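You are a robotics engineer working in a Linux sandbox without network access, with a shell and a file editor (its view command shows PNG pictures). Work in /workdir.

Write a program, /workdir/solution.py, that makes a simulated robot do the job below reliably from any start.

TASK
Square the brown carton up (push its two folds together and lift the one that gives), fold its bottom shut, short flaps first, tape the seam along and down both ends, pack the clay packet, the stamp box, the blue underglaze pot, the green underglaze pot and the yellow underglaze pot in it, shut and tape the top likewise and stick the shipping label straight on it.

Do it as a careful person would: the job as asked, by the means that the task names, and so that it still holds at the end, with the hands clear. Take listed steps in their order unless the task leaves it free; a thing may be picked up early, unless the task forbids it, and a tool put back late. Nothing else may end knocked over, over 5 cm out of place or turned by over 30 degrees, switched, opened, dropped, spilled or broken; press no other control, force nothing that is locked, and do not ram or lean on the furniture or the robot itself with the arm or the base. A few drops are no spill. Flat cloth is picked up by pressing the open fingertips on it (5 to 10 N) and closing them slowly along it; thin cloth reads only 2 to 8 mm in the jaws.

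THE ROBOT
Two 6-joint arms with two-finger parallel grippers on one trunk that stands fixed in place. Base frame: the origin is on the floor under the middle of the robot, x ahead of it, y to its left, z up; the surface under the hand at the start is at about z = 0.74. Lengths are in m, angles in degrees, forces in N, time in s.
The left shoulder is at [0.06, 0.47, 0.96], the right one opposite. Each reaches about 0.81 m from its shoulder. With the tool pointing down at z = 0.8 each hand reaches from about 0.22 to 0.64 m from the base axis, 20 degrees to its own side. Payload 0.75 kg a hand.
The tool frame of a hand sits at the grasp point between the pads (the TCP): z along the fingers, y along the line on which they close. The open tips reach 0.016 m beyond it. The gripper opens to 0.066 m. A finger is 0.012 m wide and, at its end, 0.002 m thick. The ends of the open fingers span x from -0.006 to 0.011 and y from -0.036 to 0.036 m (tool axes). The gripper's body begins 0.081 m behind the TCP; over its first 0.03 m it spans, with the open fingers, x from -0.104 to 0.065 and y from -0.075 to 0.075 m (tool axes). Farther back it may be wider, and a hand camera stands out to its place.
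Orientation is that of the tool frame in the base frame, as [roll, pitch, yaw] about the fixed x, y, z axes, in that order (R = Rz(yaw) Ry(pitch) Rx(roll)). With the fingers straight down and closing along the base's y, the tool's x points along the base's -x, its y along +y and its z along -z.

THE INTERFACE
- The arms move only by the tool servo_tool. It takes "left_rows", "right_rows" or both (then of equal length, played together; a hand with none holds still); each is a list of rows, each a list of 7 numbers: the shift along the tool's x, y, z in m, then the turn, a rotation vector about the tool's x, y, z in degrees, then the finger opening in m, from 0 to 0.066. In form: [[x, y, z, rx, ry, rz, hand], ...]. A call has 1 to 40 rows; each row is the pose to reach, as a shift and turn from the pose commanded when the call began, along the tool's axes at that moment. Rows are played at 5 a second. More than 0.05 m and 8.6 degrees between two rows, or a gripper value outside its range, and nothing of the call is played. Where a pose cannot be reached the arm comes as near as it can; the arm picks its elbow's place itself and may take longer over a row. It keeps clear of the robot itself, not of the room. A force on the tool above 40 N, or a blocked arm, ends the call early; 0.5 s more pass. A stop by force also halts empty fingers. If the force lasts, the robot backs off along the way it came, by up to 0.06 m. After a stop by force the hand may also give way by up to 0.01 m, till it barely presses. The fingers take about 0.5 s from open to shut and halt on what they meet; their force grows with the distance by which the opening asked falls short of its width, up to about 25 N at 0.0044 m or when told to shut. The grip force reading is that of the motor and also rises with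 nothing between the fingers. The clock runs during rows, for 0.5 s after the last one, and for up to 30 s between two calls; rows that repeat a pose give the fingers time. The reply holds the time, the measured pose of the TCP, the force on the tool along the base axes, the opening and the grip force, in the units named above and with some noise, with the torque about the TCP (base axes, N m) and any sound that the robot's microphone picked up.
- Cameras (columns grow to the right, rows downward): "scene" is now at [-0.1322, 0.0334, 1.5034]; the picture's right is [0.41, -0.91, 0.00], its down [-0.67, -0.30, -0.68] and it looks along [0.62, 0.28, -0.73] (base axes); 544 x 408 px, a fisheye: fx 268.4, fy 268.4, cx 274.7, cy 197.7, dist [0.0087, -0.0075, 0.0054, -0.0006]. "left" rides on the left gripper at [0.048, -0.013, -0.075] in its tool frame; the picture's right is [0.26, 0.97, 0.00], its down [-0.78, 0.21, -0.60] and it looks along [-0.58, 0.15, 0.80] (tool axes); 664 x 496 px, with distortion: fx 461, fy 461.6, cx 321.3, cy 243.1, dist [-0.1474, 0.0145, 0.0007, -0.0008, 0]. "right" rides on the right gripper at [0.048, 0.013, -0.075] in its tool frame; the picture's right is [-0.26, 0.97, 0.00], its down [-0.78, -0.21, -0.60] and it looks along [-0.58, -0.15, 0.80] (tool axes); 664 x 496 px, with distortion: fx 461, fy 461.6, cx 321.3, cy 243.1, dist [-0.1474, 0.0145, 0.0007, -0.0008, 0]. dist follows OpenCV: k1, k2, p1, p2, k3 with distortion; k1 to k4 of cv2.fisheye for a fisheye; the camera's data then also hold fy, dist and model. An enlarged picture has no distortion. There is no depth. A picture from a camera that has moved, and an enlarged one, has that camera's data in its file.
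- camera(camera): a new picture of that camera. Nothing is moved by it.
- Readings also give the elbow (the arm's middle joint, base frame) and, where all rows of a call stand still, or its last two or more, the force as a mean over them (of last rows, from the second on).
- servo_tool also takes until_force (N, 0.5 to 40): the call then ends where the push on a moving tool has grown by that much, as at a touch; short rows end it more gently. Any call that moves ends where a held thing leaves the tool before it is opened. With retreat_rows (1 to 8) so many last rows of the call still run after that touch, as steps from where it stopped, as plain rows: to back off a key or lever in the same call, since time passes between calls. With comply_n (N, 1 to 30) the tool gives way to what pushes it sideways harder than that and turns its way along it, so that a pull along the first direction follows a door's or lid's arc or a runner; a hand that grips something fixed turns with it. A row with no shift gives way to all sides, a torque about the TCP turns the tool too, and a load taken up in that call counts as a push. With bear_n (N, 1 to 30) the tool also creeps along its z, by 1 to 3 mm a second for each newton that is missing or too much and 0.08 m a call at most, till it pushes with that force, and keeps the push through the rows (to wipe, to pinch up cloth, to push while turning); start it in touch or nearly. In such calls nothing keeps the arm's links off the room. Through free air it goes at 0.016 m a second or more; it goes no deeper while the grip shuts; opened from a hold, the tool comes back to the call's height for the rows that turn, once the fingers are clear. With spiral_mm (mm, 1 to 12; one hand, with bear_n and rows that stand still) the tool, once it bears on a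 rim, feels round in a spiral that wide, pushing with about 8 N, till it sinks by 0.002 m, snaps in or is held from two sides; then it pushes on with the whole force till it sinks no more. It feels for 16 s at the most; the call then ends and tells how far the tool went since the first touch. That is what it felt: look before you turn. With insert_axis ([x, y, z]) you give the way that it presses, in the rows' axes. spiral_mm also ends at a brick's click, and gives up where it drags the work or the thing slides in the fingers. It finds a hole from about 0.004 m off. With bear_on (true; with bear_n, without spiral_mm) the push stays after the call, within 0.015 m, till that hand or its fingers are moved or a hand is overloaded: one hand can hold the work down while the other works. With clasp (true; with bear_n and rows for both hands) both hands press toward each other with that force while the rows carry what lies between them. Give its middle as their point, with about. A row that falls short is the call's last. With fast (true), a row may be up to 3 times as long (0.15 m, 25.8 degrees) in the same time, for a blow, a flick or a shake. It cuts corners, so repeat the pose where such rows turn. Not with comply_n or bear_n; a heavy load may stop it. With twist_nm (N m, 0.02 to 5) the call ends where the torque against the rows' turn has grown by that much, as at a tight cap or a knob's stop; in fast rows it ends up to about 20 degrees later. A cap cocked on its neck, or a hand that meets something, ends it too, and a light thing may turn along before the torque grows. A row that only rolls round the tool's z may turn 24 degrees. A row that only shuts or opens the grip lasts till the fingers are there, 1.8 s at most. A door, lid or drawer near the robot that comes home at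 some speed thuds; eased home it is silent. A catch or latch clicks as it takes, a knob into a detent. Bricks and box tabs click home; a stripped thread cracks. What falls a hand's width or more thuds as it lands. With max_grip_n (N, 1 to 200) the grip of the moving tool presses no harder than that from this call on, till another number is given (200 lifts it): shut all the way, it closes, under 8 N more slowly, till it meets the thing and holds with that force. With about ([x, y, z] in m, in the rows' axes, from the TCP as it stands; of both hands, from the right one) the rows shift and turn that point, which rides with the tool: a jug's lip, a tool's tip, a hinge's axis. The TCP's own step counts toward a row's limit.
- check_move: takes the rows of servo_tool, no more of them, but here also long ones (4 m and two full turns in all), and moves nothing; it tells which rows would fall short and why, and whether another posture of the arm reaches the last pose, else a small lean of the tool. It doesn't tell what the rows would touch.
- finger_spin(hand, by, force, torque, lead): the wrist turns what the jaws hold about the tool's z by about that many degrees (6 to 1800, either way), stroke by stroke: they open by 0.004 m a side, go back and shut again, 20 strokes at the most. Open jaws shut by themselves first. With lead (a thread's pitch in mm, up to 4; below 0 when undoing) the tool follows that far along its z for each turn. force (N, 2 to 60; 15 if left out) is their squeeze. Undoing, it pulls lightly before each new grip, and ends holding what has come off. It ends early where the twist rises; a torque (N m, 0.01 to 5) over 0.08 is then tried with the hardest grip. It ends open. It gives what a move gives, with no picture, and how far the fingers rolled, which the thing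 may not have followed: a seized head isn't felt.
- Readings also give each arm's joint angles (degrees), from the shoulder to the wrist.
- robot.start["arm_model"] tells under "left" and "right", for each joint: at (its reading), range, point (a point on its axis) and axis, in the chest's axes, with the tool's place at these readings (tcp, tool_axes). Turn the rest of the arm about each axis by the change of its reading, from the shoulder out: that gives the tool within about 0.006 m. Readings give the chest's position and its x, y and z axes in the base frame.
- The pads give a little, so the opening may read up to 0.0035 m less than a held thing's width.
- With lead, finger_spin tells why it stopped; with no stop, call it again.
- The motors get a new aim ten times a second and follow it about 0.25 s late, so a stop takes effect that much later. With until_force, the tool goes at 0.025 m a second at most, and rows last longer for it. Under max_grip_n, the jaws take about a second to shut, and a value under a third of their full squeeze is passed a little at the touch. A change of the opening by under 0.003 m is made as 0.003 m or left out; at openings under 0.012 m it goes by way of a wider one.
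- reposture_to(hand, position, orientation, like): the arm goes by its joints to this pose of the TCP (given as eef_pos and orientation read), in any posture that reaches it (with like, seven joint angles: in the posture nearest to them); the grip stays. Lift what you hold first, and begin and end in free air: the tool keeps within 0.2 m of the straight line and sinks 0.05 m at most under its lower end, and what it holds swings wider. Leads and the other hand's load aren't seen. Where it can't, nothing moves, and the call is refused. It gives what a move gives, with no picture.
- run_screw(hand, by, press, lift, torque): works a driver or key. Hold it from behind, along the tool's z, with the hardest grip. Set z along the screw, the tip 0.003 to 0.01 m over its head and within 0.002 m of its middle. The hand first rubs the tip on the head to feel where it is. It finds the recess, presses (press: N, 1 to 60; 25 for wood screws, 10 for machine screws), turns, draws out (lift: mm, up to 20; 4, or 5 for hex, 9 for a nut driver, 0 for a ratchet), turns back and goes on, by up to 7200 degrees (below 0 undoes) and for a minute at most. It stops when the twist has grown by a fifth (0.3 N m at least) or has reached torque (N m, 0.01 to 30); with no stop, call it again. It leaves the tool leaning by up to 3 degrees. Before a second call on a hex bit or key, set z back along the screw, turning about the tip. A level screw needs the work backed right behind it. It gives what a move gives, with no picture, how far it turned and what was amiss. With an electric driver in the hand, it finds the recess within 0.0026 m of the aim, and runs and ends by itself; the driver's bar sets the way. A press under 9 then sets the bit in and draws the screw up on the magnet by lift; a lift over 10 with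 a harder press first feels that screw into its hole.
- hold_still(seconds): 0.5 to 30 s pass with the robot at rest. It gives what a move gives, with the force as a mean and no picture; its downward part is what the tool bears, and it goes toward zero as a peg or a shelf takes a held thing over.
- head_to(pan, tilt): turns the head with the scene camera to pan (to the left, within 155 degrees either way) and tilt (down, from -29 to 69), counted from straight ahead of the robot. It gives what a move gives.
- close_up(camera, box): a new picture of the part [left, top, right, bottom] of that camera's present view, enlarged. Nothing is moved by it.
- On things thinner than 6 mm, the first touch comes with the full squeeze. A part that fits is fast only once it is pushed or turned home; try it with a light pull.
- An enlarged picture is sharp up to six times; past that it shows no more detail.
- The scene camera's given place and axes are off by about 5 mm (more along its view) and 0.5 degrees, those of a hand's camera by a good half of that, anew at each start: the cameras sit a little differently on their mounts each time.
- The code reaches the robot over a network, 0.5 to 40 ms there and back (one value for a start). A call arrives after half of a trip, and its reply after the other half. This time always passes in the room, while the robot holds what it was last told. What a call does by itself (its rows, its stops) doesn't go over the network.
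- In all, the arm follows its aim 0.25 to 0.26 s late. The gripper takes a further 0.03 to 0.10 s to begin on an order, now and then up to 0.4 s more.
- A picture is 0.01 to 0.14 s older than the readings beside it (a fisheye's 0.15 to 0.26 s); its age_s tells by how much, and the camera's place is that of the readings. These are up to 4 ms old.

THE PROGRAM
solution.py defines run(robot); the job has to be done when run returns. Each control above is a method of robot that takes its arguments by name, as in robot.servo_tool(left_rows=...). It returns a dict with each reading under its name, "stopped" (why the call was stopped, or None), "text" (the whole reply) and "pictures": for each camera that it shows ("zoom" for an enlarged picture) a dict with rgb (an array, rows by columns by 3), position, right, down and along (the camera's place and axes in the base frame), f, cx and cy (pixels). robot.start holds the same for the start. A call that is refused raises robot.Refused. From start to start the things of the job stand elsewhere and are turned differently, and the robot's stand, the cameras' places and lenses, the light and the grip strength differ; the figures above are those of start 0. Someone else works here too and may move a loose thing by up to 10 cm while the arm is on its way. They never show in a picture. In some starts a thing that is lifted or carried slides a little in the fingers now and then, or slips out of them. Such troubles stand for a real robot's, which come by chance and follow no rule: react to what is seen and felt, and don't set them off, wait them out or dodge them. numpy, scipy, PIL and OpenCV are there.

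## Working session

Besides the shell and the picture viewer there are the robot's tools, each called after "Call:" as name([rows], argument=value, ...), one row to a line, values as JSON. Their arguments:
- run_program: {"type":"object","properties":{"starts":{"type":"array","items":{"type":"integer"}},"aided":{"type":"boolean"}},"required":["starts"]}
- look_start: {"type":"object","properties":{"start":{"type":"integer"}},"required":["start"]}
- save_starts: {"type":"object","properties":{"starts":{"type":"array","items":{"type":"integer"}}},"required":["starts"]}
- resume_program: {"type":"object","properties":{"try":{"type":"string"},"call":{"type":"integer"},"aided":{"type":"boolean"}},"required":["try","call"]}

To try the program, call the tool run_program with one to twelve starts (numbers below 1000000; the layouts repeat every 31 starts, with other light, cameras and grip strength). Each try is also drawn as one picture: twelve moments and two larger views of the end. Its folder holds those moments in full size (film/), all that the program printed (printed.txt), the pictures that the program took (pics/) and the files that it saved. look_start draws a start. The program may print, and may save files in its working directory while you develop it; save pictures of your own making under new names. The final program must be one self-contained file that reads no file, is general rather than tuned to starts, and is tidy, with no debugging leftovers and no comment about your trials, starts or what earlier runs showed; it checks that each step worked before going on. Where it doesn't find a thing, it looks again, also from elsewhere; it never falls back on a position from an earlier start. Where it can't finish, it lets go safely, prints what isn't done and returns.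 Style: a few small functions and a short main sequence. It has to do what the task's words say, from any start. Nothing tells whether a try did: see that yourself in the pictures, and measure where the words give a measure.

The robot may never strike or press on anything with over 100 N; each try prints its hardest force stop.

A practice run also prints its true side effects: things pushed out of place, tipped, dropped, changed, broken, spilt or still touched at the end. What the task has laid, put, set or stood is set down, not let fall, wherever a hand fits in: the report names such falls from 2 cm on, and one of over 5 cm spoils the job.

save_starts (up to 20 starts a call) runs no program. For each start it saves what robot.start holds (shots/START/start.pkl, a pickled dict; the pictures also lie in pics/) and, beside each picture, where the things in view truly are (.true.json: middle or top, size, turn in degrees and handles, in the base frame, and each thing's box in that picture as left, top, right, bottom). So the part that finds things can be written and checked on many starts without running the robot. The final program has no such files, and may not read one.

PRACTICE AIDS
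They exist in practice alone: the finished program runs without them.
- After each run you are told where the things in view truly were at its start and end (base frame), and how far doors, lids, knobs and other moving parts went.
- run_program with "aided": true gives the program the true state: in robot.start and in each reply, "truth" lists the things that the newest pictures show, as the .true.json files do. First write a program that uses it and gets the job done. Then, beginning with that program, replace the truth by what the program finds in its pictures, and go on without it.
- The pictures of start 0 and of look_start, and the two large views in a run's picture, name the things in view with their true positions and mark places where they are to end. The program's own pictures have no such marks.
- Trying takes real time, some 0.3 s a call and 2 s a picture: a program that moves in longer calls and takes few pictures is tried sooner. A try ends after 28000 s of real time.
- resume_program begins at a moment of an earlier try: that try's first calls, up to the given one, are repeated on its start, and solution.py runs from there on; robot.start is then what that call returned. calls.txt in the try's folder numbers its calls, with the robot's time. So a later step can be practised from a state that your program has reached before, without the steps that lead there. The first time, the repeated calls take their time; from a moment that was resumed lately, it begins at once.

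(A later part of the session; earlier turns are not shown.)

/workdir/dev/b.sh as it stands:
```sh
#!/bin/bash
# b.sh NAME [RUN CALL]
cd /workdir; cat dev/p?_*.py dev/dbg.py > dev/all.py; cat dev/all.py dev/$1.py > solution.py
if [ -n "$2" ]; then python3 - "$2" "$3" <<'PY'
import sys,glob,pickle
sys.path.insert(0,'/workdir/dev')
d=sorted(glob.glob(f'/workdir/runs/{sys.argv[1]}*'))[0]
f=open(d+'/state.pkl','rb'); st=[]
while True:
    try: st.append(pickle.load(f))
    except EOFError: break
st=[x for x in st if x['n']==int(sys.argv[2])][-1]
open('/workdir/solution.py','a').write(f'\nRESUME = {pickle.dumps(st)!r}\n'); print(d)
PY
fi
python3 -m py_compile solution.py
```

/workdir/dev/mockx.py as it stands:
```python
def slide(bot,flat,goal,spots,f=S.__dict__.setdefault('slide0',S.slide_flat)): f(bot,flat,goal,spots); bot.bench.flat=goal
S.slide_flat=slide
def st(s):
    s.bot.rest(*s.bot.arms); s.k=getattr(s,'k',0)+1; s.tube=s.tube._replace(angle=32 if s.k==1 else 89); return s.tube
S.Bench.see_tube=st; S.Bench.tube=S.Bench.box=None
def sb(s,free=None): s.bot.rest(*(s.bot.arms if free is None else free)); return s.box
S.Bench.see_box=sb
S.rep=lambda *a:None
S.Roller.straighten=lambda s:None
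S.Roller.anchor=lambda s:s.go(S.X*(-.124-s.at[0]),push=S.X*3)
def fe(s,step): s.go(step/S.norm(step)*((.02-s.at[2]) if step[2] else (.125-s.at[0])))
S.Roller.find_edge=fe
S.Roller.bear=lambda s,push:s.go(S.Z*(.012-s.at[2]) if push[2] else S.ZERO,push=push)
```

```bash
cd /workdir; cat dev/full.py dev/dbg.py dev/f.sh dev/l.sh; cat dev/m.py
```

```text
STEPS=[('clear',clear_the_table),('open',open_carton),('stand',stand_up),('bring',lambda b,B:bring_to(b,B,B.station(BOTTOM_UP))),
 ('spread',lambda b,B:(spread_long_flaps(b,B.box,55,1),B.see_box())),('shut',shut),('tape',tape),('flip',turn_over),('flare',flare),('pack',pack_all),
 ('back',lambda b,B:(bring_back(b,B),bring_to(b,B,B.station(TOP_UP)))),('shut2',shut),('tape2',tape),('label',lambda b,B:B.see_box())]
def main(b):
    b.quiet=True; B=b.bench=b.bench or Bench(b); names=[n for n,_ in STEPS]
    for n,f in STEPS[names.index(FIRST or b.mem.get('step','clear')):names.index(LAST or names[-1])+1]:
        b.mem['step']=n; log('##',n,b.n); f(b,B)

# ---- DEV ONLY
import builtins, json, pickle
np.set_printoptions(precision=4, suppress=True, linewidth=200)
LOG = None
RESUME = None
def log(*a):
    global LOG
    if LOG is None: LOG = open('log.txt', 'w')
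    builtins.print(*a, file=LOG, flush=True)
def where():
    import traceback; return '>'.join(f.name for f in traceback.extract_stack() if 'solution' in f.filename and f.name not in('run','main','play','move','call','where','<lambda>','<genexpr>'))
def mm(v): return ','.join(str(int(round(x * 1000))) for x in v)
def ii(v): return ','.join(str(int(round(x))) for x in v)
Arm.__str__ = lambda s: f"{s.side[0].upper()} p{mm(s.p)} e{mm(s.p-s.goal.p)} r{ii(rotvec(s.R@s.goal.R.T))} f{ii(s.force)} w{s.width*1000:.0f} q{ii(s.q)} |"
_Robot = Robot
class Robot(_Robot):
    tag = bench = None
    def snap(s, cam='scene'): return s.call('camera', camera=cam)['pictures'][cam]
    def __init__(s, api):
        s.n = 0; s.last = api.start; s.quiet = False; s.mem = {}; s.heard = []
        if RESUME:
            s.api = api; st = pickle.loads(RESUME); s.n = st['n']; s.mem = st['mem']
            s.left, s.right = Arm.__new__(Arm), Arm.__new__(Arm); s.arms = (s.left, s.right)
            for a, k in zip(s.arms, ('left', 'right')): a.hold(0, ZERO, ZERO); a.__dict__.update(st[k]); a.goal = Way(*a.goal); a.goal_q = a.q
            s.scene = dict(st['scene'], rgb=np.zeros((408, 544, 3), np.uint8)); s.correction = st.get('correction', (ZERO, np.eye(3), np.ones(3, np.float32)))
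            if st.get('bench'):
                s.bench = Bench.__new__(Bench); s.bench.__dict__.update(dict(tube=None, box=None)); s.bench.__dict__.update({k: ({'tube': Tube, 'box': Box}.get(k, Place)(*v) if isinstance(v, tuple) else {n: Place(*p) for n, p in v.items()} if isinstance(v, dict) else v) for k, v in st['bench'].items()}, bot=s)
        else: super().__init__(api)
        s.sf = open('state.pkl', 'wb'); s.tf = open('truth.pkl', 'wb')
    def save(s):
        st = dict(n=s.n, mem=s.mem, scene={k: v for k, v in (s.scene or {}).items() if k != 'rgb'}, correction=s.correction, bench=s.bench and {k: (tuple(v) if isinstance(v, tuple) else {n: tuple(p) for n, p in v.items()} if isinstance(v, dict) else v) for k, v in s.bench.__dict__.items() if k != 'bot'}, **{a.side: dict(a.__dict__, goal=tuple(a.goal)) for a in s.arms})
        pickle.dump(st, s.sf); s.sf.flush()
    def call(s, name, **kw):
        s.save(); s.n += 1
        r = s.last = super().call(name, **kw)
        if name in ('camera', 'close_up'):
            for k, p in r['pictures'].items(): pickle.dump(dict(n=s.n, cam=k, tag=s.tag, truth=r.get('truth'), pic=dict(p, rgb=cv2.imencode('.png', p['rgb'])[1]), correction=s.correction, arms=[(a.p, a.R, a.width, a.q) for a in s.arms]), s.tf); s.tf.flush()
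        if name == 'servo_tool':
            extra = [l for l in r['text'].split('\n') if l and not l.startswith(('t:', 'left', 'right', 'chest', 'head', 'stops so far', 'truth'))]
            if extra: log('   !', s.n, where(), *[e[:300] for e in extra])
        return r
    def play(s, steps, options):
        for a in steps[0]:
            q = a.goal_q
            for i, st in enumerate(steps):
                q2 = a.solve(st[a].p, st[a].R, q)
                if q2 is None: log('   ! no IK', s.n + 1, a.side, i, mm(st[a].p), 'd', round(norm(st[a].p - st[a].R @ Z * HAND - a.shoulder), 3), where()); break
                if np.abs(q2 - q).max() > 40: log('   ! jump', s.n + 1, a.side, i, ii(q), ii(q2))
                q = q2
        ok = super().play(steps, options)
        if not s.quiet or ok: log(s.n, *steps[0])
        return ok
    def truth(s):
        t = s.last.get('truth') or []
        return {x['name']: x for x in t}
    def angles(s):
        T = s.truth()
        log('   T', ' '.join(sorted(''.join(w[0] for w in k.split()[2:4]) + '=' + str(round(t['now'])) for k, t in T.items() if 'now' in t)), *[(mm(t.get('centre', t.get('top'))), t.get('yaw'), t.get('tilt')) for k, t in T.items() if k in ('brown carton', 'brown carton inside')])
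    def st(s, box, k=''):
        T = s.truth(); B = lambda p: mm([(np.array(p) - box.top) @ a for a in (box.t, box.s, Z)])
        log(k, *[n[0] + ':' + B(T['brown carton ' + n + ' wall']['centre']) for n in ('left', 'right') if 'brown carton ' + n + ' wall' in T], *[a.side[0].upper() + B(a.tip()) + ' e' + mm(a.p - a.goal.p) for a in s.arms],
            ' '.join(sorted(''.join(w[0] for w in k.split()[2:4]) + '=' + str(round(t['now'])) for k, t in T.items() if 'now' in t and 'back wall' not in k and 'right wall' not in k)))
    def gun(s):
        t = s.truth().get('red tape gun'); log('   G', t and {k: v for k, v in t.items() if k in ('centre', 'yaw', 'tilt', 'handles', 'foot_top_z')})
    def parts(s, word='carton'):
        for k, t in s.truth().items():
            if word in k: log('   P', k, *[t[x] for x in ('centre', 'top', 'size', 'yaw', 'tilt', 'now', 'foot_top_z') if x in t])
def rep(b,box,k=''):
    R=b.right; g=b.truth().get('red tape gun'); T=b.truth()
    ang=' '.join(sorted(''.join(w[0] for w in n.split()[2:4])+'='+str(round(t['now'])) for n,t in T.items() if 'now' in t and 'back wall' not in n and 'right wall' not in n))
    B=lambda p:mm([(np.array(p)-box.top)@a for a in(box.t,box.s,Z)])
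    if not g: return log(k,'no gun',ang)
    h=np.array(g['handles'][0]); d=unit(np.array(g['centre'])-h); G0=R.R@GUN_GRIP.R.T; gz=unit(np.cross(d,G0[:,1])); gx=cos(11)*d-sin(11)*np.cross(gz,d); gy=np.cross(gz,gx)
    log(k,'true',B(h+gx*ROLLER[0]+gy*ROLLER[1]),'be',round(np.degrees(np.arctan2(-gx[2],-gx@box.t))),'read',B(R.p+R.R@R.lever),'w',R.width,*[n[0]+':'+B(T['brown carton '+n+' wall']['centre']) for n in('left',) if 'brown carton '+n+' wall' in T],*[x for x in ang.split() if not 86<int(x[3:])<96])
def loadpic(f):
    p = json.load(open(f[:-4] + '.json')); p['rgb'] = cv2.imread(f)[..., ::-1].copy()
    for k in ('position', 'right', 'down', 'along'): p[k] = np.array(p[k])
    return p
def run(api):
    b = Robot(api)
    try: main(b)
    except Failure as e:
        import traceback; log('FAILURE', e, [(f.name, f.lineno) for f in traceback.extract_tb(e.__traceback__)][1:])
    finally: b.save()
def true_goods(b):
    b.snap(); out={}
    for k,t in b.truth().items():
        n=k.replace(' underglaze','')
        if n in GOODS: out[n]=Place(np.array(t['centre']),t['yaw'] if 'pot' not in n else 90)
    return out
def true_box(b,z=None,near=110):
    b.snap(); T=b.truth(); C=lambda n:T.get('brown carton'+n) and np.array(T['brown carton'+n]['centre'])
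    f,k,l,r=C(''),C(' back wall'),C(' left wall'),C(' right wall')
    if f is not None and k is not None: c=(f+k)/2; az=azimuth(f-k)+90
    elif l is not None and r is not None: c=(l+r)/2; az=azimuth(l-r)
    else: log('   no walls',[n for n in T if 'carton' in n]); return Box(*b.mem['box'])
    box=box_at(level(c,z or c[2]+.052),near+wrap(az-near,180)); b.mem['box']=tuple(box); log('   box',mm(box.top),round(azimuth(box.t),1),'c',mm(c),*([round(azimuth(l-r)%180,1)] if l is not None and r is not None else [])); return box
def true_roller(b,box):
    b.snap(); R=b.right; g=b.truth().get('red tape gun')
    h=np.array(g['handles'][0]); d=unit(np.array(g['centre'])-h); G0=R.R@GUN_GRIP.R.T; gz=unit(np.cross(d,G0[:,1])); gx=cos(11)*d-sin(11)*np.cross(gz,d); gy=np.cross(gz,gx)
    return (h+gx*ROLLER[0]+gy*ROLLER[1]-box.top)@np.column_stack([box.t,box.s,Z])

def _tube(b):
    T=b.truth(); t=T.get('brown carton'); a=[(x['now'] if 'back' not in k else 180-x['now']) for k,x in T.items() if k.endswith('wall') and 'now' in x]
    return t and a and Tube(level(t['centre'],TABLE),t['yaw'],a[0])
def _box(b,guess):
    T=b.truth(); C=lambda n:T.get('brown carton'+n) and np.array(T['brown carton'+n]['centre'])
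    f,k,l,r=C(''),C(' back wall'),C(' left wall'),C(' right wall'); A=lambda v,near:heading(azimuth(near)+wrap(azimuth(v)-azimuth(near),180))
    if any(v is None for v in(f,k)) and any(v is None for v in(l,r)): log('   no walls',[n for n in T if 'carton' in n]); return guess
    c=(f+k)/2 if f is not None and k is not None else (l+r)/2
    t=A(next(v for v in(l,r) if v is not None)-c,guess.t) if l is not None or r is not None else None; s=A(next(v for v in(f,k) if v is not None)-c,guess.s) if f is not None or k is not None else None
    return Box(level(c,guess.top[2]),np.cross(Z,s) if t is None else t,np.cross(t,Z) if s is None else s)
def see_tube(s):
    b=s.bot; guess=s.tube; b.rest(*b.arms); b.tag=('tube',tuple(guess)); b.zoom(guess.p+heading(guess.yaw)*.05,.28); b.tag=None; b.snap(); t=s.tube=_tube(b) or guess; log(b.n,'tube',mm(t.p),t.yaw,t.angle); return t
def see_box(s,free=None):
    b=s.bot; guess=s.box; b.rest(*(b.arms if free is None else free)); b.tag=('box',tuple(guess)); b.zoom(guess.top-Z*.05,.24); b.tag=None; b.snap(); x=s.box=_box(b,guess)
    log(b.n,'box',mm(x.top),round(azimuth(x.t)),'skew',round(skew(x)),flapstr(b)); return x
def flapstr(b): return ' '.join(sorted(''.join(w[0] for w in k.split()[2:4])+'='+str(round(t['now'])) for k,t in b.truth().items() if 'now' in t and 'wall' not in k and abs(t['now'])>2))
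if not hasattr(Bench,'see_tube'): Bench.see_tube=see_tube
if not hasattr(Bench,'see_box'): Bench.see_box=see_box
#!/bin/bash
# f.sh [LAST] [RUNDIR CALL [FIRST]] : build the full sequence
cd /workdir; dev/b.sh full $2 $3; printf "\nFIRST='%s'; LAST='%s'\n" "$4" "${1/-/}" >> solution.py
#!/bin/bash
# l.sh RUN [start ...] : logs from the line matching $F on
r=$1; shift; for d in /workdir/runs/$r*; do s=${d##*start}; if [ $# = 0 ] || [[ " $* " == *" $s "* ]]; then echo "== ${d##*/}"; cat $d/log.txt | sed -n "/${F:-.}/,\$p" | grep -v "${V:-^   seen\|^   grip\|^   down}" | sed 's/ [a-z][bt]=-\?0\b//g; s/(the readings.*//; s/; the commanded pose.*//; s/np.float64//g' | if [ -n "$Q" ]; then cat; else sed 's/ q[-0-9,]*//g'; fi | cut -c1-${W:-200} | head -${N:-200}; tail -5 $d/printed.txt; fi; done
#!/usr/bin/env python3
# montage: m.py RUN [cols] [size] [filter...]  -> tmp/m.png
import sys,glob,cv2,numpy as np,os
run=sys.argv[1]
cv2.imwrite('/workdir/tmp/m.png',np.zeros((8,8,3),np.uint8))
d=sorted(glob.glob(f'/workdir/runs/{run}*'),key=os.path.getmtime)[-1] if run!='-' else sorted(glob.glob('/workdir/runs/*'),key=os.path.getmtime)[-1]
cols=int(sys.argv[2]) if len(sys.argv)>2 else 3
S=int(sys.argv[3]) if len(sys.argv)>3 else 500
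fs=[f for f in sorted(glob.glob(d+'/pics/*.png')) if not os.path.basename(f).startswith('000')]
fl=sys.argv[4:]
def ok(f):
    b=os.path.basename(f); n=int(b.split('_')[0])
    if not fl: return 'scene' not in b
    nums=[x for x in fl if x[0].isdigit()]; cams=[x for x in fl if not x[0].isdigit()]
    a=not nums or any((int(x.split('-')[0])<=n<=int(x.split('-')[-1])) for x in nums)
    return a and (any(c in b for c in cams) if cams else True)
ims=[]
for f in fs:
    if not ok(f): continue
    i=cv2.imread(f); k=S/max(i.shape[:2]); i=cv2.resize(i,None,fx=k,fy=k,interpolation=cv2.INTER_AREA if k<1 else cv2.INTER_CUBIC)
    cv2.putText(i,os.path.basename(f)[:-4],(4,16),0,0.55,(0,255,255),2); ims.append(i)
H=max(i.shape[0] for i in ims)
ims=[np.pad(i,((0,H-i.shape[0]),(0,S-i.shape[1]),(0,0))) for i in ims]
while len(ims)%cols: ims.append(ims[0]*0)
cv2.imwrite('/workdir/tmp/m.png',np.vstack([np.hstack(ims[r:r+cols]) for r in range(0,len(ims),cols)]))
print(d,len(ims))
```

```bash
cd /workdir; sed -i 's/for attempt in range(2):\n        if not bench.tube/X/' dev/p2_flat.py; dev/f.sh tape; python3 dev/mock.py 11,17 2>&1 | tail -5
```

```text
11 326s
17 336s
```

Call:
run_program(starts=[7,10,3,21], aided=true)

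```text
start 7: the program ran to its end; ended at 313 s after 172 calls; force stops 0; side effects: tape gun is still touched; carton left bottom is still touched; carton front bottom is still touched; picture: runs/076_start7/film.png
truly, at the start (base frame, m): brown carton middle [0.389, -0.075, 0.742], turned -76.0 degrees; clay packet middle [0.453, 0.282, 0.759], turned 64.0 degrees; brown carton inside top [0.341, -0.086, 0.818], turned -76.0 degrees; stamp box middle [0.468, 0.152, 0.756], turned 127.0 degrees; blue underglaze pot middle [0.366, 0.25, 0.763], turned 90.0 degrees; green underglaze pot middle [0.338, 0.158, 0.763], turned 139.0 degrees; yellow underglaze pot middle [0.325, 0.318, 0.763], turned -26.0 degrees; shipping label middle [0.59, 0.271, 0.815], turned -68.0 degrees; brown carton left bottom flap middle [0.294, -0.061, 0.748], turned to 0.0 degrees (shut 90.0, open 0.0); brown carton left wall middle [0.381, -0.04, 0.748], turned to 2.0 degrees (shut 90.0, open 0.0); brown carton front bottom flap middle [0.298, -0.097, 0.742], turned to 0.0 degrees (shut 90.0, open 0.0); brown carton left top flap middle [0.468, -0.019, 0.748], turned to 0.0 degrees (shut 90.0, open 0.0); brown carton back wall middle [0.424, -0.22, 0.751], turned to 178.0 degrees (shut 90.0, open 0.0); brown carton back bottom flap middle [0.333, -0.242, 0.751], turned to 0.0 degrees (shut 90.0, open 0.0); brown carton front top flap middle [0.48, -0.053, 0.742], turned to 0.0 degrees (shut 90.0, open 0.0); brown carton back top flap middle [0.515, -0.198, 0.751], turned to 0.0 degrees (shut 90.0, open 0.0)
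truly, at the end (base frame, m): brown carton middle [0.334, -0.082, 0.87], turned -24.0 degrees; clay packet middle [0.272, 0.45, 0.759], turned 88.0 degrees; brown carton inside top [0.362, -0.02, 0.93], turned -24.0 degrees; stamp box middle [0.374, 0.449, 0.756], turned 88.0 degrees; blue underglaze pot middle [0.333, 0.539, 0.763], turned 90.0 degrees; yellow underglaze pot middle [0.274, 0.539, 0.763], turned -26.0 degrees; shipping label middle [0.59, 0.271, 0.815], turned -68.0 degrees; brown carton front bottom flap middle [0.327, -0.097, 0.962], turned to -3.5 degrees (shut 90.0, open 0.0); brown carton left bottom flap middle [0.299, -0.076, 0.96], turned to 3.8 degrees (shut 90.0, open 0.0); red tape gun middle [0.449, -0.21, 1.006], turned 153.0 degrees; brown carton left wall middle [0.305, -0.061, 0.871], turned to 2.4 degrees (shut 90.0, open 0.0); brown carton right bottom flap middle [0.497, -0.171, 0.959], turned to -5.2 degrees (shut 90.0, open 0.0); brown carton back bottom flap middle [0.469, -0.147, 0.965], turned to -1.5 degrees (shut 90.0, open 0.0); brown carton back wall middle [0.475, -0.135, 0.872], turned to 177.6 degrees (shut 90.0, open 0.0); brown carton front top flap middle [0.34, -0.069, 0.777], turned to 0.5 degrees (shut 90.0, open 0.0); brown carton right wall middle [0.504, -0.156, 0.871], turned to 2.4 degrees (shut 90.0, open 0.0)
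truly, parts that move: brown carton left bottom flap turns from 90 (shut) to 0 (open) degrees: 0 at the start, 0 to 4.9 on the way, 3.8 at the end; brown carton left wall turns from 90 (shut) to 0 (open) degrees: 2 at the start, 2 to 135 on the way, 2.4 at the end; brown carton front bottom flap turns from 90 (shut) to 0 (open) degrees: 0 at the start, -18.9 to 0.1 on the way, -3.5 at the end; brown carton left top flap turns from 90 (shut) to 0 (open) degrees: 0 at the start, -0.3 to 0 on the way, -0.2 at the end; brown carton back wall turns from 90 (shut) to 0 (open) degrees: 178 at the start, 45 to 178 on the way, 177.6 at the end; brown carton back bottom flap turns from 90 (shut) to 0 (open) degrees: 0 at the start, -27.9 to 17.6 on the way, -1.5 at the end; brown carton front top flap turns from 90 (shut) to 0 (open) degrees: 0 at the start, -2.9 to 4.2 on the way, 0.5 at the end; brown carton back top flap turns from 90 (shut) to 0 (open) degrees: 0 at the start, -1.1 to 0 on the way, -0.3 at the end

start 10: the program ran to its end; ended at 316 s after 173 calls; force stops 2, the hardest at 50 N; side effects: tape gun is still touched; carton left bottom is still touched; picture: runs/076_start10/film.png
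truly, at the start (base frame, m): brown carton middle [0.422, -0.139, 0.742], turned -128.0 degrees; clay packet middle [0.365, 0.276, 0.759], turned 114.0 degrees; brown carton inside top [0.383, -0.109, 0.818], turned -128.0 degrees; stamp box middle [0.312, 0.163, 0.756], turned 78.0 degrees; blue underglaze pot middle [0.515, 0.279, 0.763], turned 109.0 degrees; green underglaze pot middle [0.315, 0.089, 0.763], turned 162.0 degrees; yellow underglaze pot middle [0.276, 0.25, 0.763], turned 6.0 degrees; shipping label middle [0.546, 0.134, 0.815], turned -116.0 degrees; brown carton left bottom flap middle [0.373, -0.056, 0.748], turned to 0.0 degrees (shut 90.0, open 0.0); brown carton front bottom flap middle [0.348, -0.081, 0.742], turned to 0.0 degrees (shut 90.0, open 0.0); brown carton left wall middle [0.444, -0.111, 0.748], turned to 2.0 degrees (shut 90.0, open 0.0); brown carton back bottom flap middle [0.256, -0.2, 0.751], turned to 0.0 degrees (shut 90.0, open 0.0); brown carton back wall middle [0.33, -0.257, 0.751], turned to 178.0 degrees (shut 90.0, open 0.0); brown carton left top flap middle [0.515, -0.167, 0.748], turned to 0.0 degrees (shut 90.0, open 0.0); brown carton front top flap middle [0.496, -0.197, 0.742], turned to 0.0 degrees (shut 90.0, open 0.0); label feeder middle [0.569, 0.122, 0.777], turned -116.0 degrees
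truly, at the end (base frame, m): brown carton middle [0.312, -0.082, 0.882], turned -42.0 degrees; clay packet middle [0.275, 0.451, 0.759], turned 93.0 degrees; brown carton inside top [0.364, -0.034, 0.939], turned -42.0 degrees; stamp box middle [0.376, 0.45, 0.756], turned 93.0 degrees; blue underglaze pot middle [0.457, 0.45, 0.763], turned 124.0 degrees; green underglaze pot middle [0.335, 0.54, 0.763], turned 162.0 degrees; yellow underglaze pot middle [0.274, 0.541, 0.763], turned 5.0 degrees; shipping label middle [0.546, 0.134, 0.815], turned -116.0 degrees; red tape gun middle [0.429, -0.26, 0.997], turned 100.0 degrees; brown carton left bottom flap middle [0.307, -0.001, 0.984], turned to -18.9 degrees (shut 90.0, open 0.0); brown carton back bottom flap middle [0.466, -0.081, 0.975], turned to -2.1 degrees (shut 90.0, open 0.0); brown carton front bottom flap middle [0.326, -0.082, 0.972], turned to 30.4 degrees (shut 90.0, open 0.0); brown carton left wall middle [0.307, 0.0, 0.895], turned to 46.9 degrees (shut 90.0, open 0.0); brown carton back wall middle [0.464, -0.067, 0.883], turned to 133.1 degrees (shut 90.0, open 0.0); brown carton right bottom flap middle [0.47, -0.161, 0.959], turned to 4.8 degrees (shut 90.0, open 0.0); brown carton left top flap middle [0.305, 0.015, 0.807], turned to -1.2 degrees (shut 90.0, open 0.0)
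truly, parts that move: brown carton left bottom flap turns from 90 (shut) to 0 (open) degrees: 0 at the start, -22.6 to 0.3 on the way, -18.9 at the end; brown carton front bottom flap turns from 90 (shut) to 0 (open) degrees: 0 at the start, -11.1 to 83.2 on the way, 30.4 at the end; brown carton left wall turns from 90 (shut) to 0 (open) degrees: 2 at the start, 2 to 135 on the way, 46.9 at the end; brown carton back bottom flap turns from 90 (shut) to 0 (open) degrees: 0 at the start, -27.7 to 19.8 on the way, -2.1 at the end; brown carton back wall turns from 90 (shut) to 0 (open) degrees: 178 at the start, 45 to 178 on the way, 133.1 at the end; brown carton left top flap turns from 90 (shut) to 0 (open) degrees: 0 at the start, -5 to 0 on the way, -1.2 at the end; brown carton front top flap turns from 90 (shut) to 0 (open) degrees: 0 at the start, 0 to 0.8 on the way, 0.8 at the end; brown carton back top flap turns from 90 (shut) to 0 (open) degrees: 0 at the start, 0 to 0.5 on the way, 0.5 at the end

start 3: the program ran to its end; ended at 355 s after 182 calls; force stops 0; side effects: carton back is still touched; tape gun is still touched; picture: runs/076_start3/film.png
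truly, at the start (base frame, m): clay packet middle [0.554, 0.242, 0.759], turned -22.0 degrees; brown carton inside top [0.351, -0.183, 0.818], turned -11.0 degrees; stamp box middle [0.425, 0.062, 0.756], turned -95.0 degrees; blue underglaze pot middle [0.548, 0.125, 0.763], turned 167.0 degrees; green underglaze pot middle [0.381, 0.168, 0.763], turned 168.0 degrees; yellow underglaze pot middle [0.31, 0.076, 0.763], turned -85.0 degrees; shipping label middle [0.629, 0.1, 0.815], turned -88.0 degrees; brown carton left wall middle [0.326, -0.127, 0.748], turned to 2.0 degrees (shut 90.0, open 0.0); brown carton left bottom flap middle [0.309, -0.216, 0.748], turned to 0.0 degrees (shut 90.0, open 0.0); brown carton front bottom flap middle [0.343, -0.226, 0.742], turned to 0.0 degrees (shut 90.0, open 0.0); brown carton back wall middle [0.508, -0.163, 0.751], turned to 178.0 degrees (shut 90.0, open 0.0); brown carton left top flap middle [0.344, -0.039, 0.748], turned to 0.0 degrees (shut 90.0, open 0.0); brown carton front top flap middle [0.379, -0.042, 0.742], turned to 0.0 degrees (shut 90.0, open 0.0); brown carton back bottom flap middle [0.49, -0.255, 0.751], turned to 0.0 degrees (shut 90.0, open 0.0); brown carton back top flap middle [0.526, -0.071, 0.751], turned to 0.0 degrees (shut 90.0, open 0.0); label feeder middle [0.655, 0.101, 0.777], turned -88.0 degrees
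truly, at the end (base frame, m): brown carton middle [0.373, -0.063, 0.871], turned 84.0 degrees; clay packet middle [0.421, 0.539, 0.759], turned 94.0 degrees; stamp box middle [0.27, 0.451, 0.756], turned -87.0 degrees; blue underglaze pot middle [0.352, 0.453, 0.763], turned 171.0 degrees; green underglaze pot middle [0.273, 0.537, 0.763], turned 169.0 degrees; yellow underglaze pot middle [0.334, 0.538, 0.763], turned -84.0 degrees; shipping label middle [0.629, 0.1, 0.815], turned -88.0 degrees; brown carton left bottom flap middle [0.323, -0.106, 0.961], turned to 1.3 degrees (shut 90.0, open 0.0); brown carton left wall middle [0.322, -0.107, 0.871], turned to 34.5 degrees (shut 90.0, open 0.0); red tape gun middle [0.463, -0.07, 0.992], turned 131.0 degrees; brown carton front bottom flap middle [0.374, -0.063, 0.965], turned to -1.1 degrees (shut 90.0, open 0.0); brown carton back wall middle [0.297, 0.069, 0.871], turned to 145.5 degrees (shut 90.0, open 0.0); brown carton back bottom flap middle [0.299, 0.069, 0.965], turned to 1.6 degrees (shut 90.0, open 0.0); brown carton left top flap middle [0.322, -0.107, 0.782], turned to 0.3 degrees (shut 90.0, open 0.0); brown carton front top flap middle [0.373, -0.063, 0.778], turned to -0.2 degrees (shut 90.0, open 0.0); brown carton right wall middle [0.348, 0.114, 0.871], turned to 34.5 degrees (shut 90.0, open 0.0)
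truly, parts that move: brown carton left wall turns from 90 (shut) to 0 (open) degrees: 2 at the start, 2 to 135 on the way, 34.5 at the end; brown carton left bottom flap turns from 90 (shut) to 0 (open) degrees: 0 at the start, 0 to 3.6 on the way, 1.3 at the end; brown carton front bottom flap turns from 90 (shut) to 0 (open) degrees: 0 at the start, -16.3 to 0.4 on the way, -1.1 at the end; brown carton back wall turns from 90 (shut) to 0 (open) degrees: 178 at the start, 45 to 178 on the way, 145.5 at the end; brown carton left top flap turns from 90 (shut) to 0 (open) degrees: 0 at the start, 0 to 0.4 on the way, 0.3 at the end; brown carton front top flap turns from 90 (shut) to 0 (open) degrees: 0 at the start, -1.2 to 6.1 on the way, -0.2 at the end; brown carton back bottom flap turns from 90 (shut) to 0 (open) degrees: 0 at the start, -27 to 21.8 on the way, 1.6 at the end; brown carton back top flap turns from 90 (shut) to 0 (open) degrees: 0 at the start, -0.6 to 4.3 on the way, 0.9 at the end

start 21: the program ran to its end; ended at 292 s after 148 calls; force stops 0; side effects: none; picture: runs/076_start21/film.png
truly, at the start (base frame, m): brown carton middle [0.469, -0.26, 0.742], turned -88.0 degrees; clay packet middle [0.362, 0.066, 0.759], turned 47.0 degrees; brown carton inside top [0.419, -0.262, 0.818], turned -88.0 degrees; stamp box middle [0.623, -0.131, 0.756], turned 47.0 degrees; blue underglaze pot middle [0.469, -0.029, 0.763], turned -80.0 degrees; green underglaze pot middle [0.464, 0.092, 0.763], turned -90.0 degrees; yellow underglaze pot middle [0.319, -0.051, 0.763], turned 22.0 degrees; shipping label middle [0.553, 0.03, 0.815], turned -86.0 degrees; brown carton back wall middle [0.474, -0.41, 0.751], turned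 to 178.0 degrees (shut 90.0, open 0.0); brown carton back bottom flap middle [0.381, -0.414, 0.751], turned to 0.0 degrees (shut 90.0, open 0.0); brown carton back top flap middle [0.568, -0.407, 0.751], turned to 0.0 degrees (shut 90.0, open 0.0); brown carton left wall middle [0.467, -0.225, 0.748], turned to 2.0 degrees (shut 90.0, open 0.0); brown carton front bottom flap middle [0.375, -0.264, 0.742], turned to 0.0 degrees (shut 90.0, open 0.0); brown carton left bottom flap middle [0.377, -0.229, 0.748], turned to 0.0 degrees (shut 90.0, open 0.0); brown carton front top flap middle [0.562, -0.257, 0.742], turned to 0.0 degrees (shut 90.0, open 0.0); brown carton left top flap middle [0.557, -0.222, 0.748], turned to 0.0 degrees (shut 90.0, open 0.0)
truly, at the end (base frame, m): brown carton middle [0.397, -0.134, 0.742], turned -63.0 degrees; clay packet middle [0.273, 0.542, 0.759], turned 94.0 degrees; stamp box middle [0.274, 0.36, 0.756], turned 95.0 degrees; blue underglaze pot middle [0.365, 0.455, 0.763], turned -152.0 degrees; green underglaze pot middle [0.352, 0.54, 0.763], turned -90.0 degrees; yellow underglaze pot middle [0.283, 0.451, 0.763], turned 25.0 degrees; shipping label middle [0.553, 0.03, 0.815], turned -86.0 degrees; brown carton back bottom flap middle [0.332, -0.212, 0.899], turned to -13.8 degrees (shut 90.0, open 0.0); brown carton right bottom flap middle [0.376, -0.293, 0.815], turned to -1.4 degrees (shut 90.0, open 0.0); red wedge middle [0.425, 0.586, 0.797], turned -90.0 degrees; middle mould piece middle [0.442, 0.463, 0.779], turned -94.0 degrees; brown carton back wall middle [0.415, -0.17, 0.89], turned to 105.5 degrees (shut 90.0, open 0.0); middle mould piece middle [0.5, 0.379, 0.779], turned -85.0 degrees; slip funnel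 middle [0.425, 0.637, 0.769], turned -90.0 degrees; pressure block middle [0.545, 0.465, 0.775], turned -86.0 degrees; slip funnel middle [0.425, 0.683, 0.769], turned -90.0 degrees
truly, parts that move: brown carton back wall turns from 90 (shut) to 0 (open) degrees: 178 at the start, 45 to 178 on the way, 105.5 at the end; brown carton back bottom flap turns from 90 (shut) to 0 (open) degrees: 0 at the start, -19.7 to 0 on the way, -13.8 at the end; brown carton back top flap turns from 90 (shut) to 0 (open) degrees: 0 at the start, -1.6 to 0 on the way, -1.2 at the end; brown carton left wall turns from 90 (shut) to 0 (open) degrees: 2 at the start, 2 to 135 on the way, 82 at the end; brown carton front bottom flap turns from 90 (shut) to 0 (open) degrees: 0 at the start, 0 to 2.2 on the way, 1 at the end; brown carton left bottom flap turns from 90 (shut) to 0 (open) degrees: 0 at the start, -1.2 to 0 on the way, -1.2 at the end; brown carton front top flap turns from 90 (shut) to 0 (open) degrees: 0 at the start, 0 to 0.1 on the way, 0.1 at the end; brown carton left top flap turns from 90 (shut) to 0 (open) degrees: 0 at the start, 0 to 0 on the way, 0 at the end
```

```bash
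cd /workdir; F='## open' W=170 N=75 dev/l.sh 076 7 10
```

```text
== 076_start10
## open 67
70 flat 42,-73,0 -128
77 flat 4,3,0 -90
   push L p335,66,757 e-4,-1,0 r0,0,-1 f-6,25,9 w0 | R p341,-323,758 e2,0,1 r0,0,0 f-2,-21,4 w50 |
   T bw=178 lw=2 ('338,-53,742', -92.0, 0) ('289,-52,819', -92.0, None)
   82 L p338,72,752 e-1,0,-1 r0,0,0 f-1,6,6 w0 | R p343,-194,904 e4,0,3 r0,0,-1 f-2,-6,6 w50 |
   T bw=96 lw=84 ('341,-56,743', -92.0, 1) ('291,-55,820', -92.0, None)
89 tube 339,-45,740 -91.0 33.900000000000006
   astride L p346,77,756 e5,1,1 r0,0,1 f-2,8,5 w0 | R p336,-273,833 e1,2,-1 r0,0,0 f-3,-2,2 w22 |
   T bw=146 lw=34 ('338,-45,742', -91.0, 0) ('289,-44,818', -91.0, None)
   60.0 L p341,74,754 e0,-4,0 r0,0,0 f0,2,3 w0 | R p336,-223,875 e0,-1,0 r0,0,0 f0,-6,1 w36 |
   T bw=118 ft=1 lw=62 ('335,-51,742', -90.0, 0) ('286,-51,819', -90.0, None)
   80 L p341,75,753 e0,-4,-1 r0,-1,0 f2,1,0 w0 | R p336,-173,888 e0,2,1 r0,0,0 f-2,-4,6 w48 |
   T bw=96 ft=1 lw=84 ('335,-52,743', -90.0, 0) ('286,-52,820', -90.0, None)
   96 L p341,77,752 e0,-3,-1 r0,0,0 f0,2,1 w0 | R p337,-134,888 e0,-3,-2 r0,0,0 f-3,-9,14 w62 |
   T bw=82 ft=1 lw=98 ('335,-52,743', -91.0, 1) ('285,-52,820', -91.0, None)
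   T bw=78 lw=102 rw=102 ('335,-52,742', -91.0, 0) ('285,-51,818', -91.0, None)
   T bw=45 ft=1 lw=135 rw=135 ('336,-47,742', -90.0, 0) ('286,-47,818', -90.0, None)
   135 R p338,-52,854 e-1,-1,-1 r0,0,0 f-2,-4,19 w66 |
   T bw=45 ft=1 lw=135 rw=135 ('336,-47,742', -90.0, 0) ('286,-46,818', -90.0, None)
   T bw=45 ft=1 lw=135 rw=135 ('336,-47,742', -90.0, 0) ('286,-46,818', -90.0, None)
105 tube 334,-52,740 -91.0 91.2
## stand 105
   pinch R p235,-51,918 e2,-1,2 r0,0,0 f0,0,-1 w3 |
   T bb=-18 bw=91 lw=89 rw=89 ('331,-49,743', -92.0, 2)
   T bb=-28 bw=111 lw=69 rw=69 ('234,-158,824', -51.0, 20) ('224,-181,912', -51.0, None)
## bring 112
   no walls ['brown carton', 'brown carton inside', 'brown carton right bottom flap', 'brown carton front bottom flap', 'brown carton right wall']
115 box 390,-90,927 138 skew 0 
## spread 115
   T bb=-17 bw=70 fb=-11 lw=110 rb=-3 rw=110 ('311,-114,871', -74.0, 90) ('385,-93,921', -74.0, None)
   no walls ['brown carton', 'brown carton inside', 'brown carton right bottom flap', 'brown carton right wall', 'brown carton front bottom flap']
123 box 390,-90,927 138 skew 0 
## shut 123
   ! 126 shut>fold_short_flaps stopped in row 14 (right hand): the force on the tool passed its limit at 46 N 
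126 L p364,-39,956 e0,0,0 r0,0,0 f3,-3,7 w13 | R p456,-138,984 e0,0,0 r0,0,0 f-7,-7,-2 w20 |
   T bb=-11 bw=64 fb=83 lb=-4 lt=-1 lw=116 rb=-70 rw=116 ('301,-125,874', -89.0, 91) ('378,-123,922', -89.0, None)
   ! 129 shut>fold_short_flaps stopped in row 6 (right hand): the force on the tool passed its limit at 50 N 
129 L p382,-24,955 e0,0,0 r0,0,0 f5,-5,6 w14 | R p461,-133,979 e0,0,0 r0,0,0 f1,-1,1 w18 |
   ! 130 shut>see_box>rest>fly stopped in row 3 (right hand): the held thing left the tool
130 L p373,-26,1009 e0,0,0 r0,0,0 f-1,1,0 w14 | R p460,-134,1023 e0,0,0 r0,0,0 f-3,-3,-2 w14 |
   no walls ['brown carton', 'brown carton inside', 'brown carton right bottom flap', 'brown carton right wall', 'brown carton front bottom flap']
134 box 390,-90,927 138 skew 0 fb=46 rb=-42
   ! 137 shut>fold_long_flaps stopped in row 15 (left hand): the arm was blocked (hand on something outside)
137 L p486,29,990 e0,0,0 r0,0,0 f6,-5,2 w0 | R p373,-174,980 e0,0,0 r0,0,0 f5,1,3 w0 |
   T bb=-8 bw=120 fb=40 lb=-20 lt=-1 lw=60 rb=20 rw=60 ('359,-44,887', -86.0, 83) ('430,-49,944', -86.0, None)
141 box 428,-78,927 94 skew -30 bb=-8 fb=40 lb=-20 rb=20
## tape 144
   gun 359,-499,769 -12 0,0,0 -9
   gun grip R p390,-511,765 e-2,0,-2 r0,0,0 f0,1,1 w25 |
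155 box 366,-114,927 119 skew -22 fb=34 lb=-12 rb=5
straighten -5 36
-70,0,50 100 true -97,37,38 be 94 read -85,39,50 w 0.0235 l:110,-39,-58 bb=-8 fb=35 lb=-17 lt=-1 lw=58 rb=18
-160,0,50 104 true -141,70,45 be 106 read -146,66,50 w 0.0218 l:103,-39,-60 bb=-2 fb=35 lb=-13 lt=-1 lw=66 rb=5
-160,0,-40 108 true -138,69,-46 be 109 read -142,66,-41 w 0.0218 l:103,-39,-60 bb=-2 fb=35 lb=-13 lt=-1 lw=66 rb=5
-154,0,-40 108 true -131,69,-47 be 110 read -135,65,-42 w 0.0218 l:103,-39,-60 bb=-2 fb=35 lb=-13 lt=-1 lw=65 rb=5
-148,0,-40 108 true -128,67,-47 be 110 read -134,64,-42 w 0.0218 l:105,-40,-60 bb=-2 fb=35 lb=-13 lt=-1 lw=65 rb=5
-142,0,-40 108 true -127,67,-49 be 109 read -129,62,-42 w 0.0218 l:106,-40,-58 bb=-2 fb=35 lb=-15 lt=-1 lw=62 rb=5
-136,0,-40 108 true -124,66,-49 be 108 read -126,61,-43 w 0.0221 l:108,-41,-57 bb=-2 fb=35 lb=-16 lt=-1 lw=61 rb=5
-130,0,-40 108 true -123,66,-51 be 107 read -121,59,-43 w 0.0223 l:108,-41,-57 bb=-2 fb=35 lb=-16 lt=-1 lw=61 rb=5
-124,0,-40 108 true -107,58,-52 be 107 read -103,52,-41 w 0.0223 l:117,-44,-45 bb=-2 fb=34 lb=-17 lt=-1 lw=57 rb=5
-118,0,-40 108 true -100,55,-51 be 108 read -97,50,-41 w 0.0223 l:122,-45,-40 bb=-2 fb=34 lb=-17 lt=-1 lw=57 rb=5
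-112,0,-40 108 true -95,54,-52 be 108 read -92,47,-41 w 0.0223 l:125,-46,-38 bb=-2 fb=33 lb=-17 lt=-1 lw=55 rb=5
-106,0,-40 108 true -88,52,-51 be 108 read -85,45,-41 w 0.0223 l:128,-47,-36 bb=-2 fb=32 lb=-18 lt=-1 lw=53 rb=5
-100,0,-40 108 true -84,48,-51 be 108 read -81,43,-41 w 0.0223 l:128,-47,-35 bb=-2 fb=32 lb=-18 lt=-1 lw=52 rb=5
-94,0,-40 108 true -75,43,-52 be 108 read -73,39,-41 w 0.0223 l:129,-46,-35 bb=-2 fb=31 lb=-19 lt=-1 lw=49 rb=5
-88,0,-40 108 true -71,43,-51 be 107 read -67,37,-41 w 0.0223 l:129,-46,-35 bb=-2 fb=30 lb=-19 lt=-1 lw=47 rb=5
FAILURE the tape does not take [('main', 1512), ('tape', 1200), ('roll_tape', 1159), ('anchor', 1135)]
== 076_start7
## open 67
70 flat 34,-73,0 -76
77 flat 7,-14,0 -89
   push L p376,106,759 e-3,-1,1 r0,0,-1 f-6,23,7 w0 | R p387,-287,756 e3,0,0 r0,0,0 f-1,-18,6 w50 |
   T bw=178 lw=2 ('378,-12,742', -89.0, 0) ('328,-13,819', -89.0, None)
   82 L p379,112,753 e1,1,-1 r0,0,0 f0,7,3 w0 | R p386,-158,905 e4,0,6 r0,-1,-1 f-2,-6,8 w50 |
   T bw=97 lw=83 ('380,-16,743', -88.0, 1) ('331,-19,820', -88.0, None)
89 tube 377,-3,740 -88.0 33.0
   astride L p380,121,757 e7,3,1 r0,0,1 f-4,10,7 w0 | R p386,-233,831 e1,1,0 r0,0,0 f-2,-4,3 w22 |
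   T bw=145 lw=35 ('377,-2,742', -88.0, 0) ('328,-4,818', -88.0, None)
   60.0 L p376,119,755 e3,-1,0 r0,-1,0 f0,5,3 w0 | R p386,-185,872 e3,-5,-3 r0,0,0 f-1,-8,0 w37 |
   T bw=121 lw=59 ('375,-8,743', -87.0, 1) ('326,-10,821', -87.0, None)
   80 L p374,119,753 e1,-2,0 r0,0,0 f2,1,1 w0 | R p382,-132,888 e0,1,0 r0,0,0 f-4,-6,5 w47 |
   T bw=95 ft=1 lw=85 ('372,-10,743', -87.0, 0) ('323,-13,819', -87.0, None)
   96 L p374,121,752 e2,-1,-1 r0,0,1 f0,6,3 w0 | R p381,-93,890 e1,-3,0 r0,1,0 f-6,-11,15 w62 |
   T bw=82 ft=1 lw=98 ('372,-10,743', -88.0, 1) ('323,-13,820', -88.0, None)
   T bw=77 lw=103 rw=103 ('372,-10,742', -88.0, 0) ('323,-12,818', -88.0, None)
   T bw=45 ft=1 lw=135 rw=135 ('374,-6,742', -88.0, 0) ('324,-8,818', -88.0, None)
   135 R p376,-6,857 e-1,3,2 r0,0,0 f-2,-4,20 w66 |
   T bw=45 ft=1 lw=135 rw=135 ('374,-6,742', -88.0, 0) ('325,-8,818', -88.0, None)
   T bw=45 ft=1 lw=135 rw=135 ('374,-6,742', -88.0, 0) ('325,-8,818', -88.0, None)
105 tube 372,-20,740 -88.0 91.3
## stand 105
   pinch R p271,-24,917 e1,0,1 r-1,0,0 f0,-1,-2 w3 |
   T bb=-12 bw=90 lw=90 rw=90 ('368,-18,748', -89.0, 5) ('325,-19,828', -89.0, None)
   T bb=-28 bw=113 lw=67 rw=67 ('227,-158,825', -53.0, 24) ('222,-178,914', -53.0, None)
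## bring 112
   no walls ['brown carton', 'brown carton inside', 'brown carton right bottom flap', 'brown carton front bottom flap', 'brown carton right wall']
115 box 390,-90,927 138 skew 0 
## spread 115
   T bb=-4 bt=-1 bw=71 fb=-8 lw=109 rb=-10 rw=109 ('313,-98,871', -83.0, 90) ('390,-89,921', -83.0, None)
   no walls ['brown carton', 'brown carton inside', 'brown carton right bottom flap', 'brown carton right wall', 'brown carton front bottom flap', 'brown carton right top
123 box 390,-90,927 138 skew 0 
## shut 123
   T bb=-2 bw=62 fb=-10 ft=4 lw=118 rb=-5 rw=118 ('339,-71,871', -102.0, 90) ('414,-87,921', -102.0, None)
   ! 129 shut>fold_short_flaps stopped in row 4 (left hand): the held thing left the tool
129 L p353,-32,939 e0,0,0 r0,0,0 f2,-1,1 w14 | R p446,-134,937 e0,0,0 r0,0,0 f-2,-1,-1 w13 |
   ! 131 shut>see_box>rest>swing>fly heard: thud
   no walls ['brown carton', 'brown carton inside', 'brown carton right bottom flap', 'brown carton right wall', 'brown carton front bottom flap', 'brown carton right top
133 box 390,-90,927 138 skew 0 fb=-6 rb=-7
   T bb=-2 bw=170 fb=-3 ft=-3 lb=4 lw=10 rb=-7 rw=10 ('362,-79,871', -29.0, 90)
140 box 434,-102,927 150 skew -78 fb=-3 ft=-3 lb=4 rb=-7
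## tape 143
   gun 397,-442,769 1 0,0,0 -11
   gun grip R p430,-448,765 e-2,0,-2 r0,0,0 f-1,0,3 w26 |
154 box 398,-124,927 148 skew -86 fb=-4 lb=4
straighten 65 146
-70,0,50 100 true -85,84,36 be 95 read -91,90,49 w 0.0217 l:112,-111,-60 bb=-2 fb=-4 lb=4 lw=2 rb=-5
   ! no IK 159 right 2 527,-240,1175 d 0.607 tape>roll_tape>go
-160,0,50 104 true -128,126,14 be 98 read -141,140,38 w 0.0217 l:112,-111,-60 bb=-2 fb=-4 lb=4 lw=2 rb=-5
   ! no IK 160 right 0 565,-264,1150 d 0.61 tape>roll_tape>go
-160,0,-40 108 true -151,152,-46 be 97 read -152,152,-46 w 0.0217 l:112,-111,-60 bb=-2 fb=-4 lb=4 lw=2 rb=-5
-154,0,-40 108 true -126,126,-63 be 99 read -134,134,-50 w 0.0217 l:112,-111,-60 bb=-2 fb=-4 lb=4 lw=2 rb=-5
-148,0,-40 108 true -123,123,-64 be 99 read -129,129,-52 w 0.0217 l:112,-111,-60 bb=-2 fb=-4 lb=4 lw=2 rb=-5
-142,0,-40 108 true -115,115,-63 be 99 read -122,122,-51 w 0.0217 l:112,-111,-60 bb=-2 fb=-4 lb=4 lw=2 rb=-5
-136,0,-40 108 true -111,111,-62 be 99 read -116,117,-50 w 0.0217 l:112,-111,-60 bb=-2 fb=-4 lb=4 lw=2 rb=-5
-130,0,-40 108 true -103,103,-63 be 99 read -110,110,-51 w 0.0217 l:112,-111,-60 bb=-2 fb=-4 lb=4 lw=2 rb=-5
-124,0,-40 108 true -97,97,-63 be 99 read -103,104,-51 w 0.0217 l:112,-111,-60 bb=-2 fb=-4 lb=4 lw=2 rb=-5
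-118,0,-40 108 true -92,91,-64 be 99 read -97,98,-51 w 0.0217 l:112,-111,-60 bb=-2 fb=-4 lb=4 lw=2 rb=-5
-112,0,-40 108 true -85,85,-63 be 99 read -91,91,-52 w 0.0217 l:112,-111,-60 bb=-2 fb=-4 lb=4 lw=2 rb=-5
-106,0,-40 108 true -80,80,-63 be 99 read -85,86,-51 w 0.0217 l:112,-111,-60 bb=-2 fb=-4 lb=4 lw=2 rb=-5
-100,0,-40 108 true -76,76,-64 be 98 read -80,81,-51 w 0.0217 l:112,-111,-60 bb=-2 fb=-4 lb=4 lw=2 rb=-5
-94,0,-40 108 true -70,70,-64 be 98 read -74,74,-51 w 0.0217 l:112,-111,-60 bb=-2 fb=-4 lb=4 lw=2 rb=-5
-88,0,-40 108 true -64,64,-64 be 98 read -68,68,-52 w 0.0217 l:112,-111,-60 bb=-2 fb=-4 lb=4 lw=2 rb=-5
FAILURE the tape does not take [('main', 1512), ('tape', 1200), ('roll_tape', 1159), ('anchor', 1135)]
```

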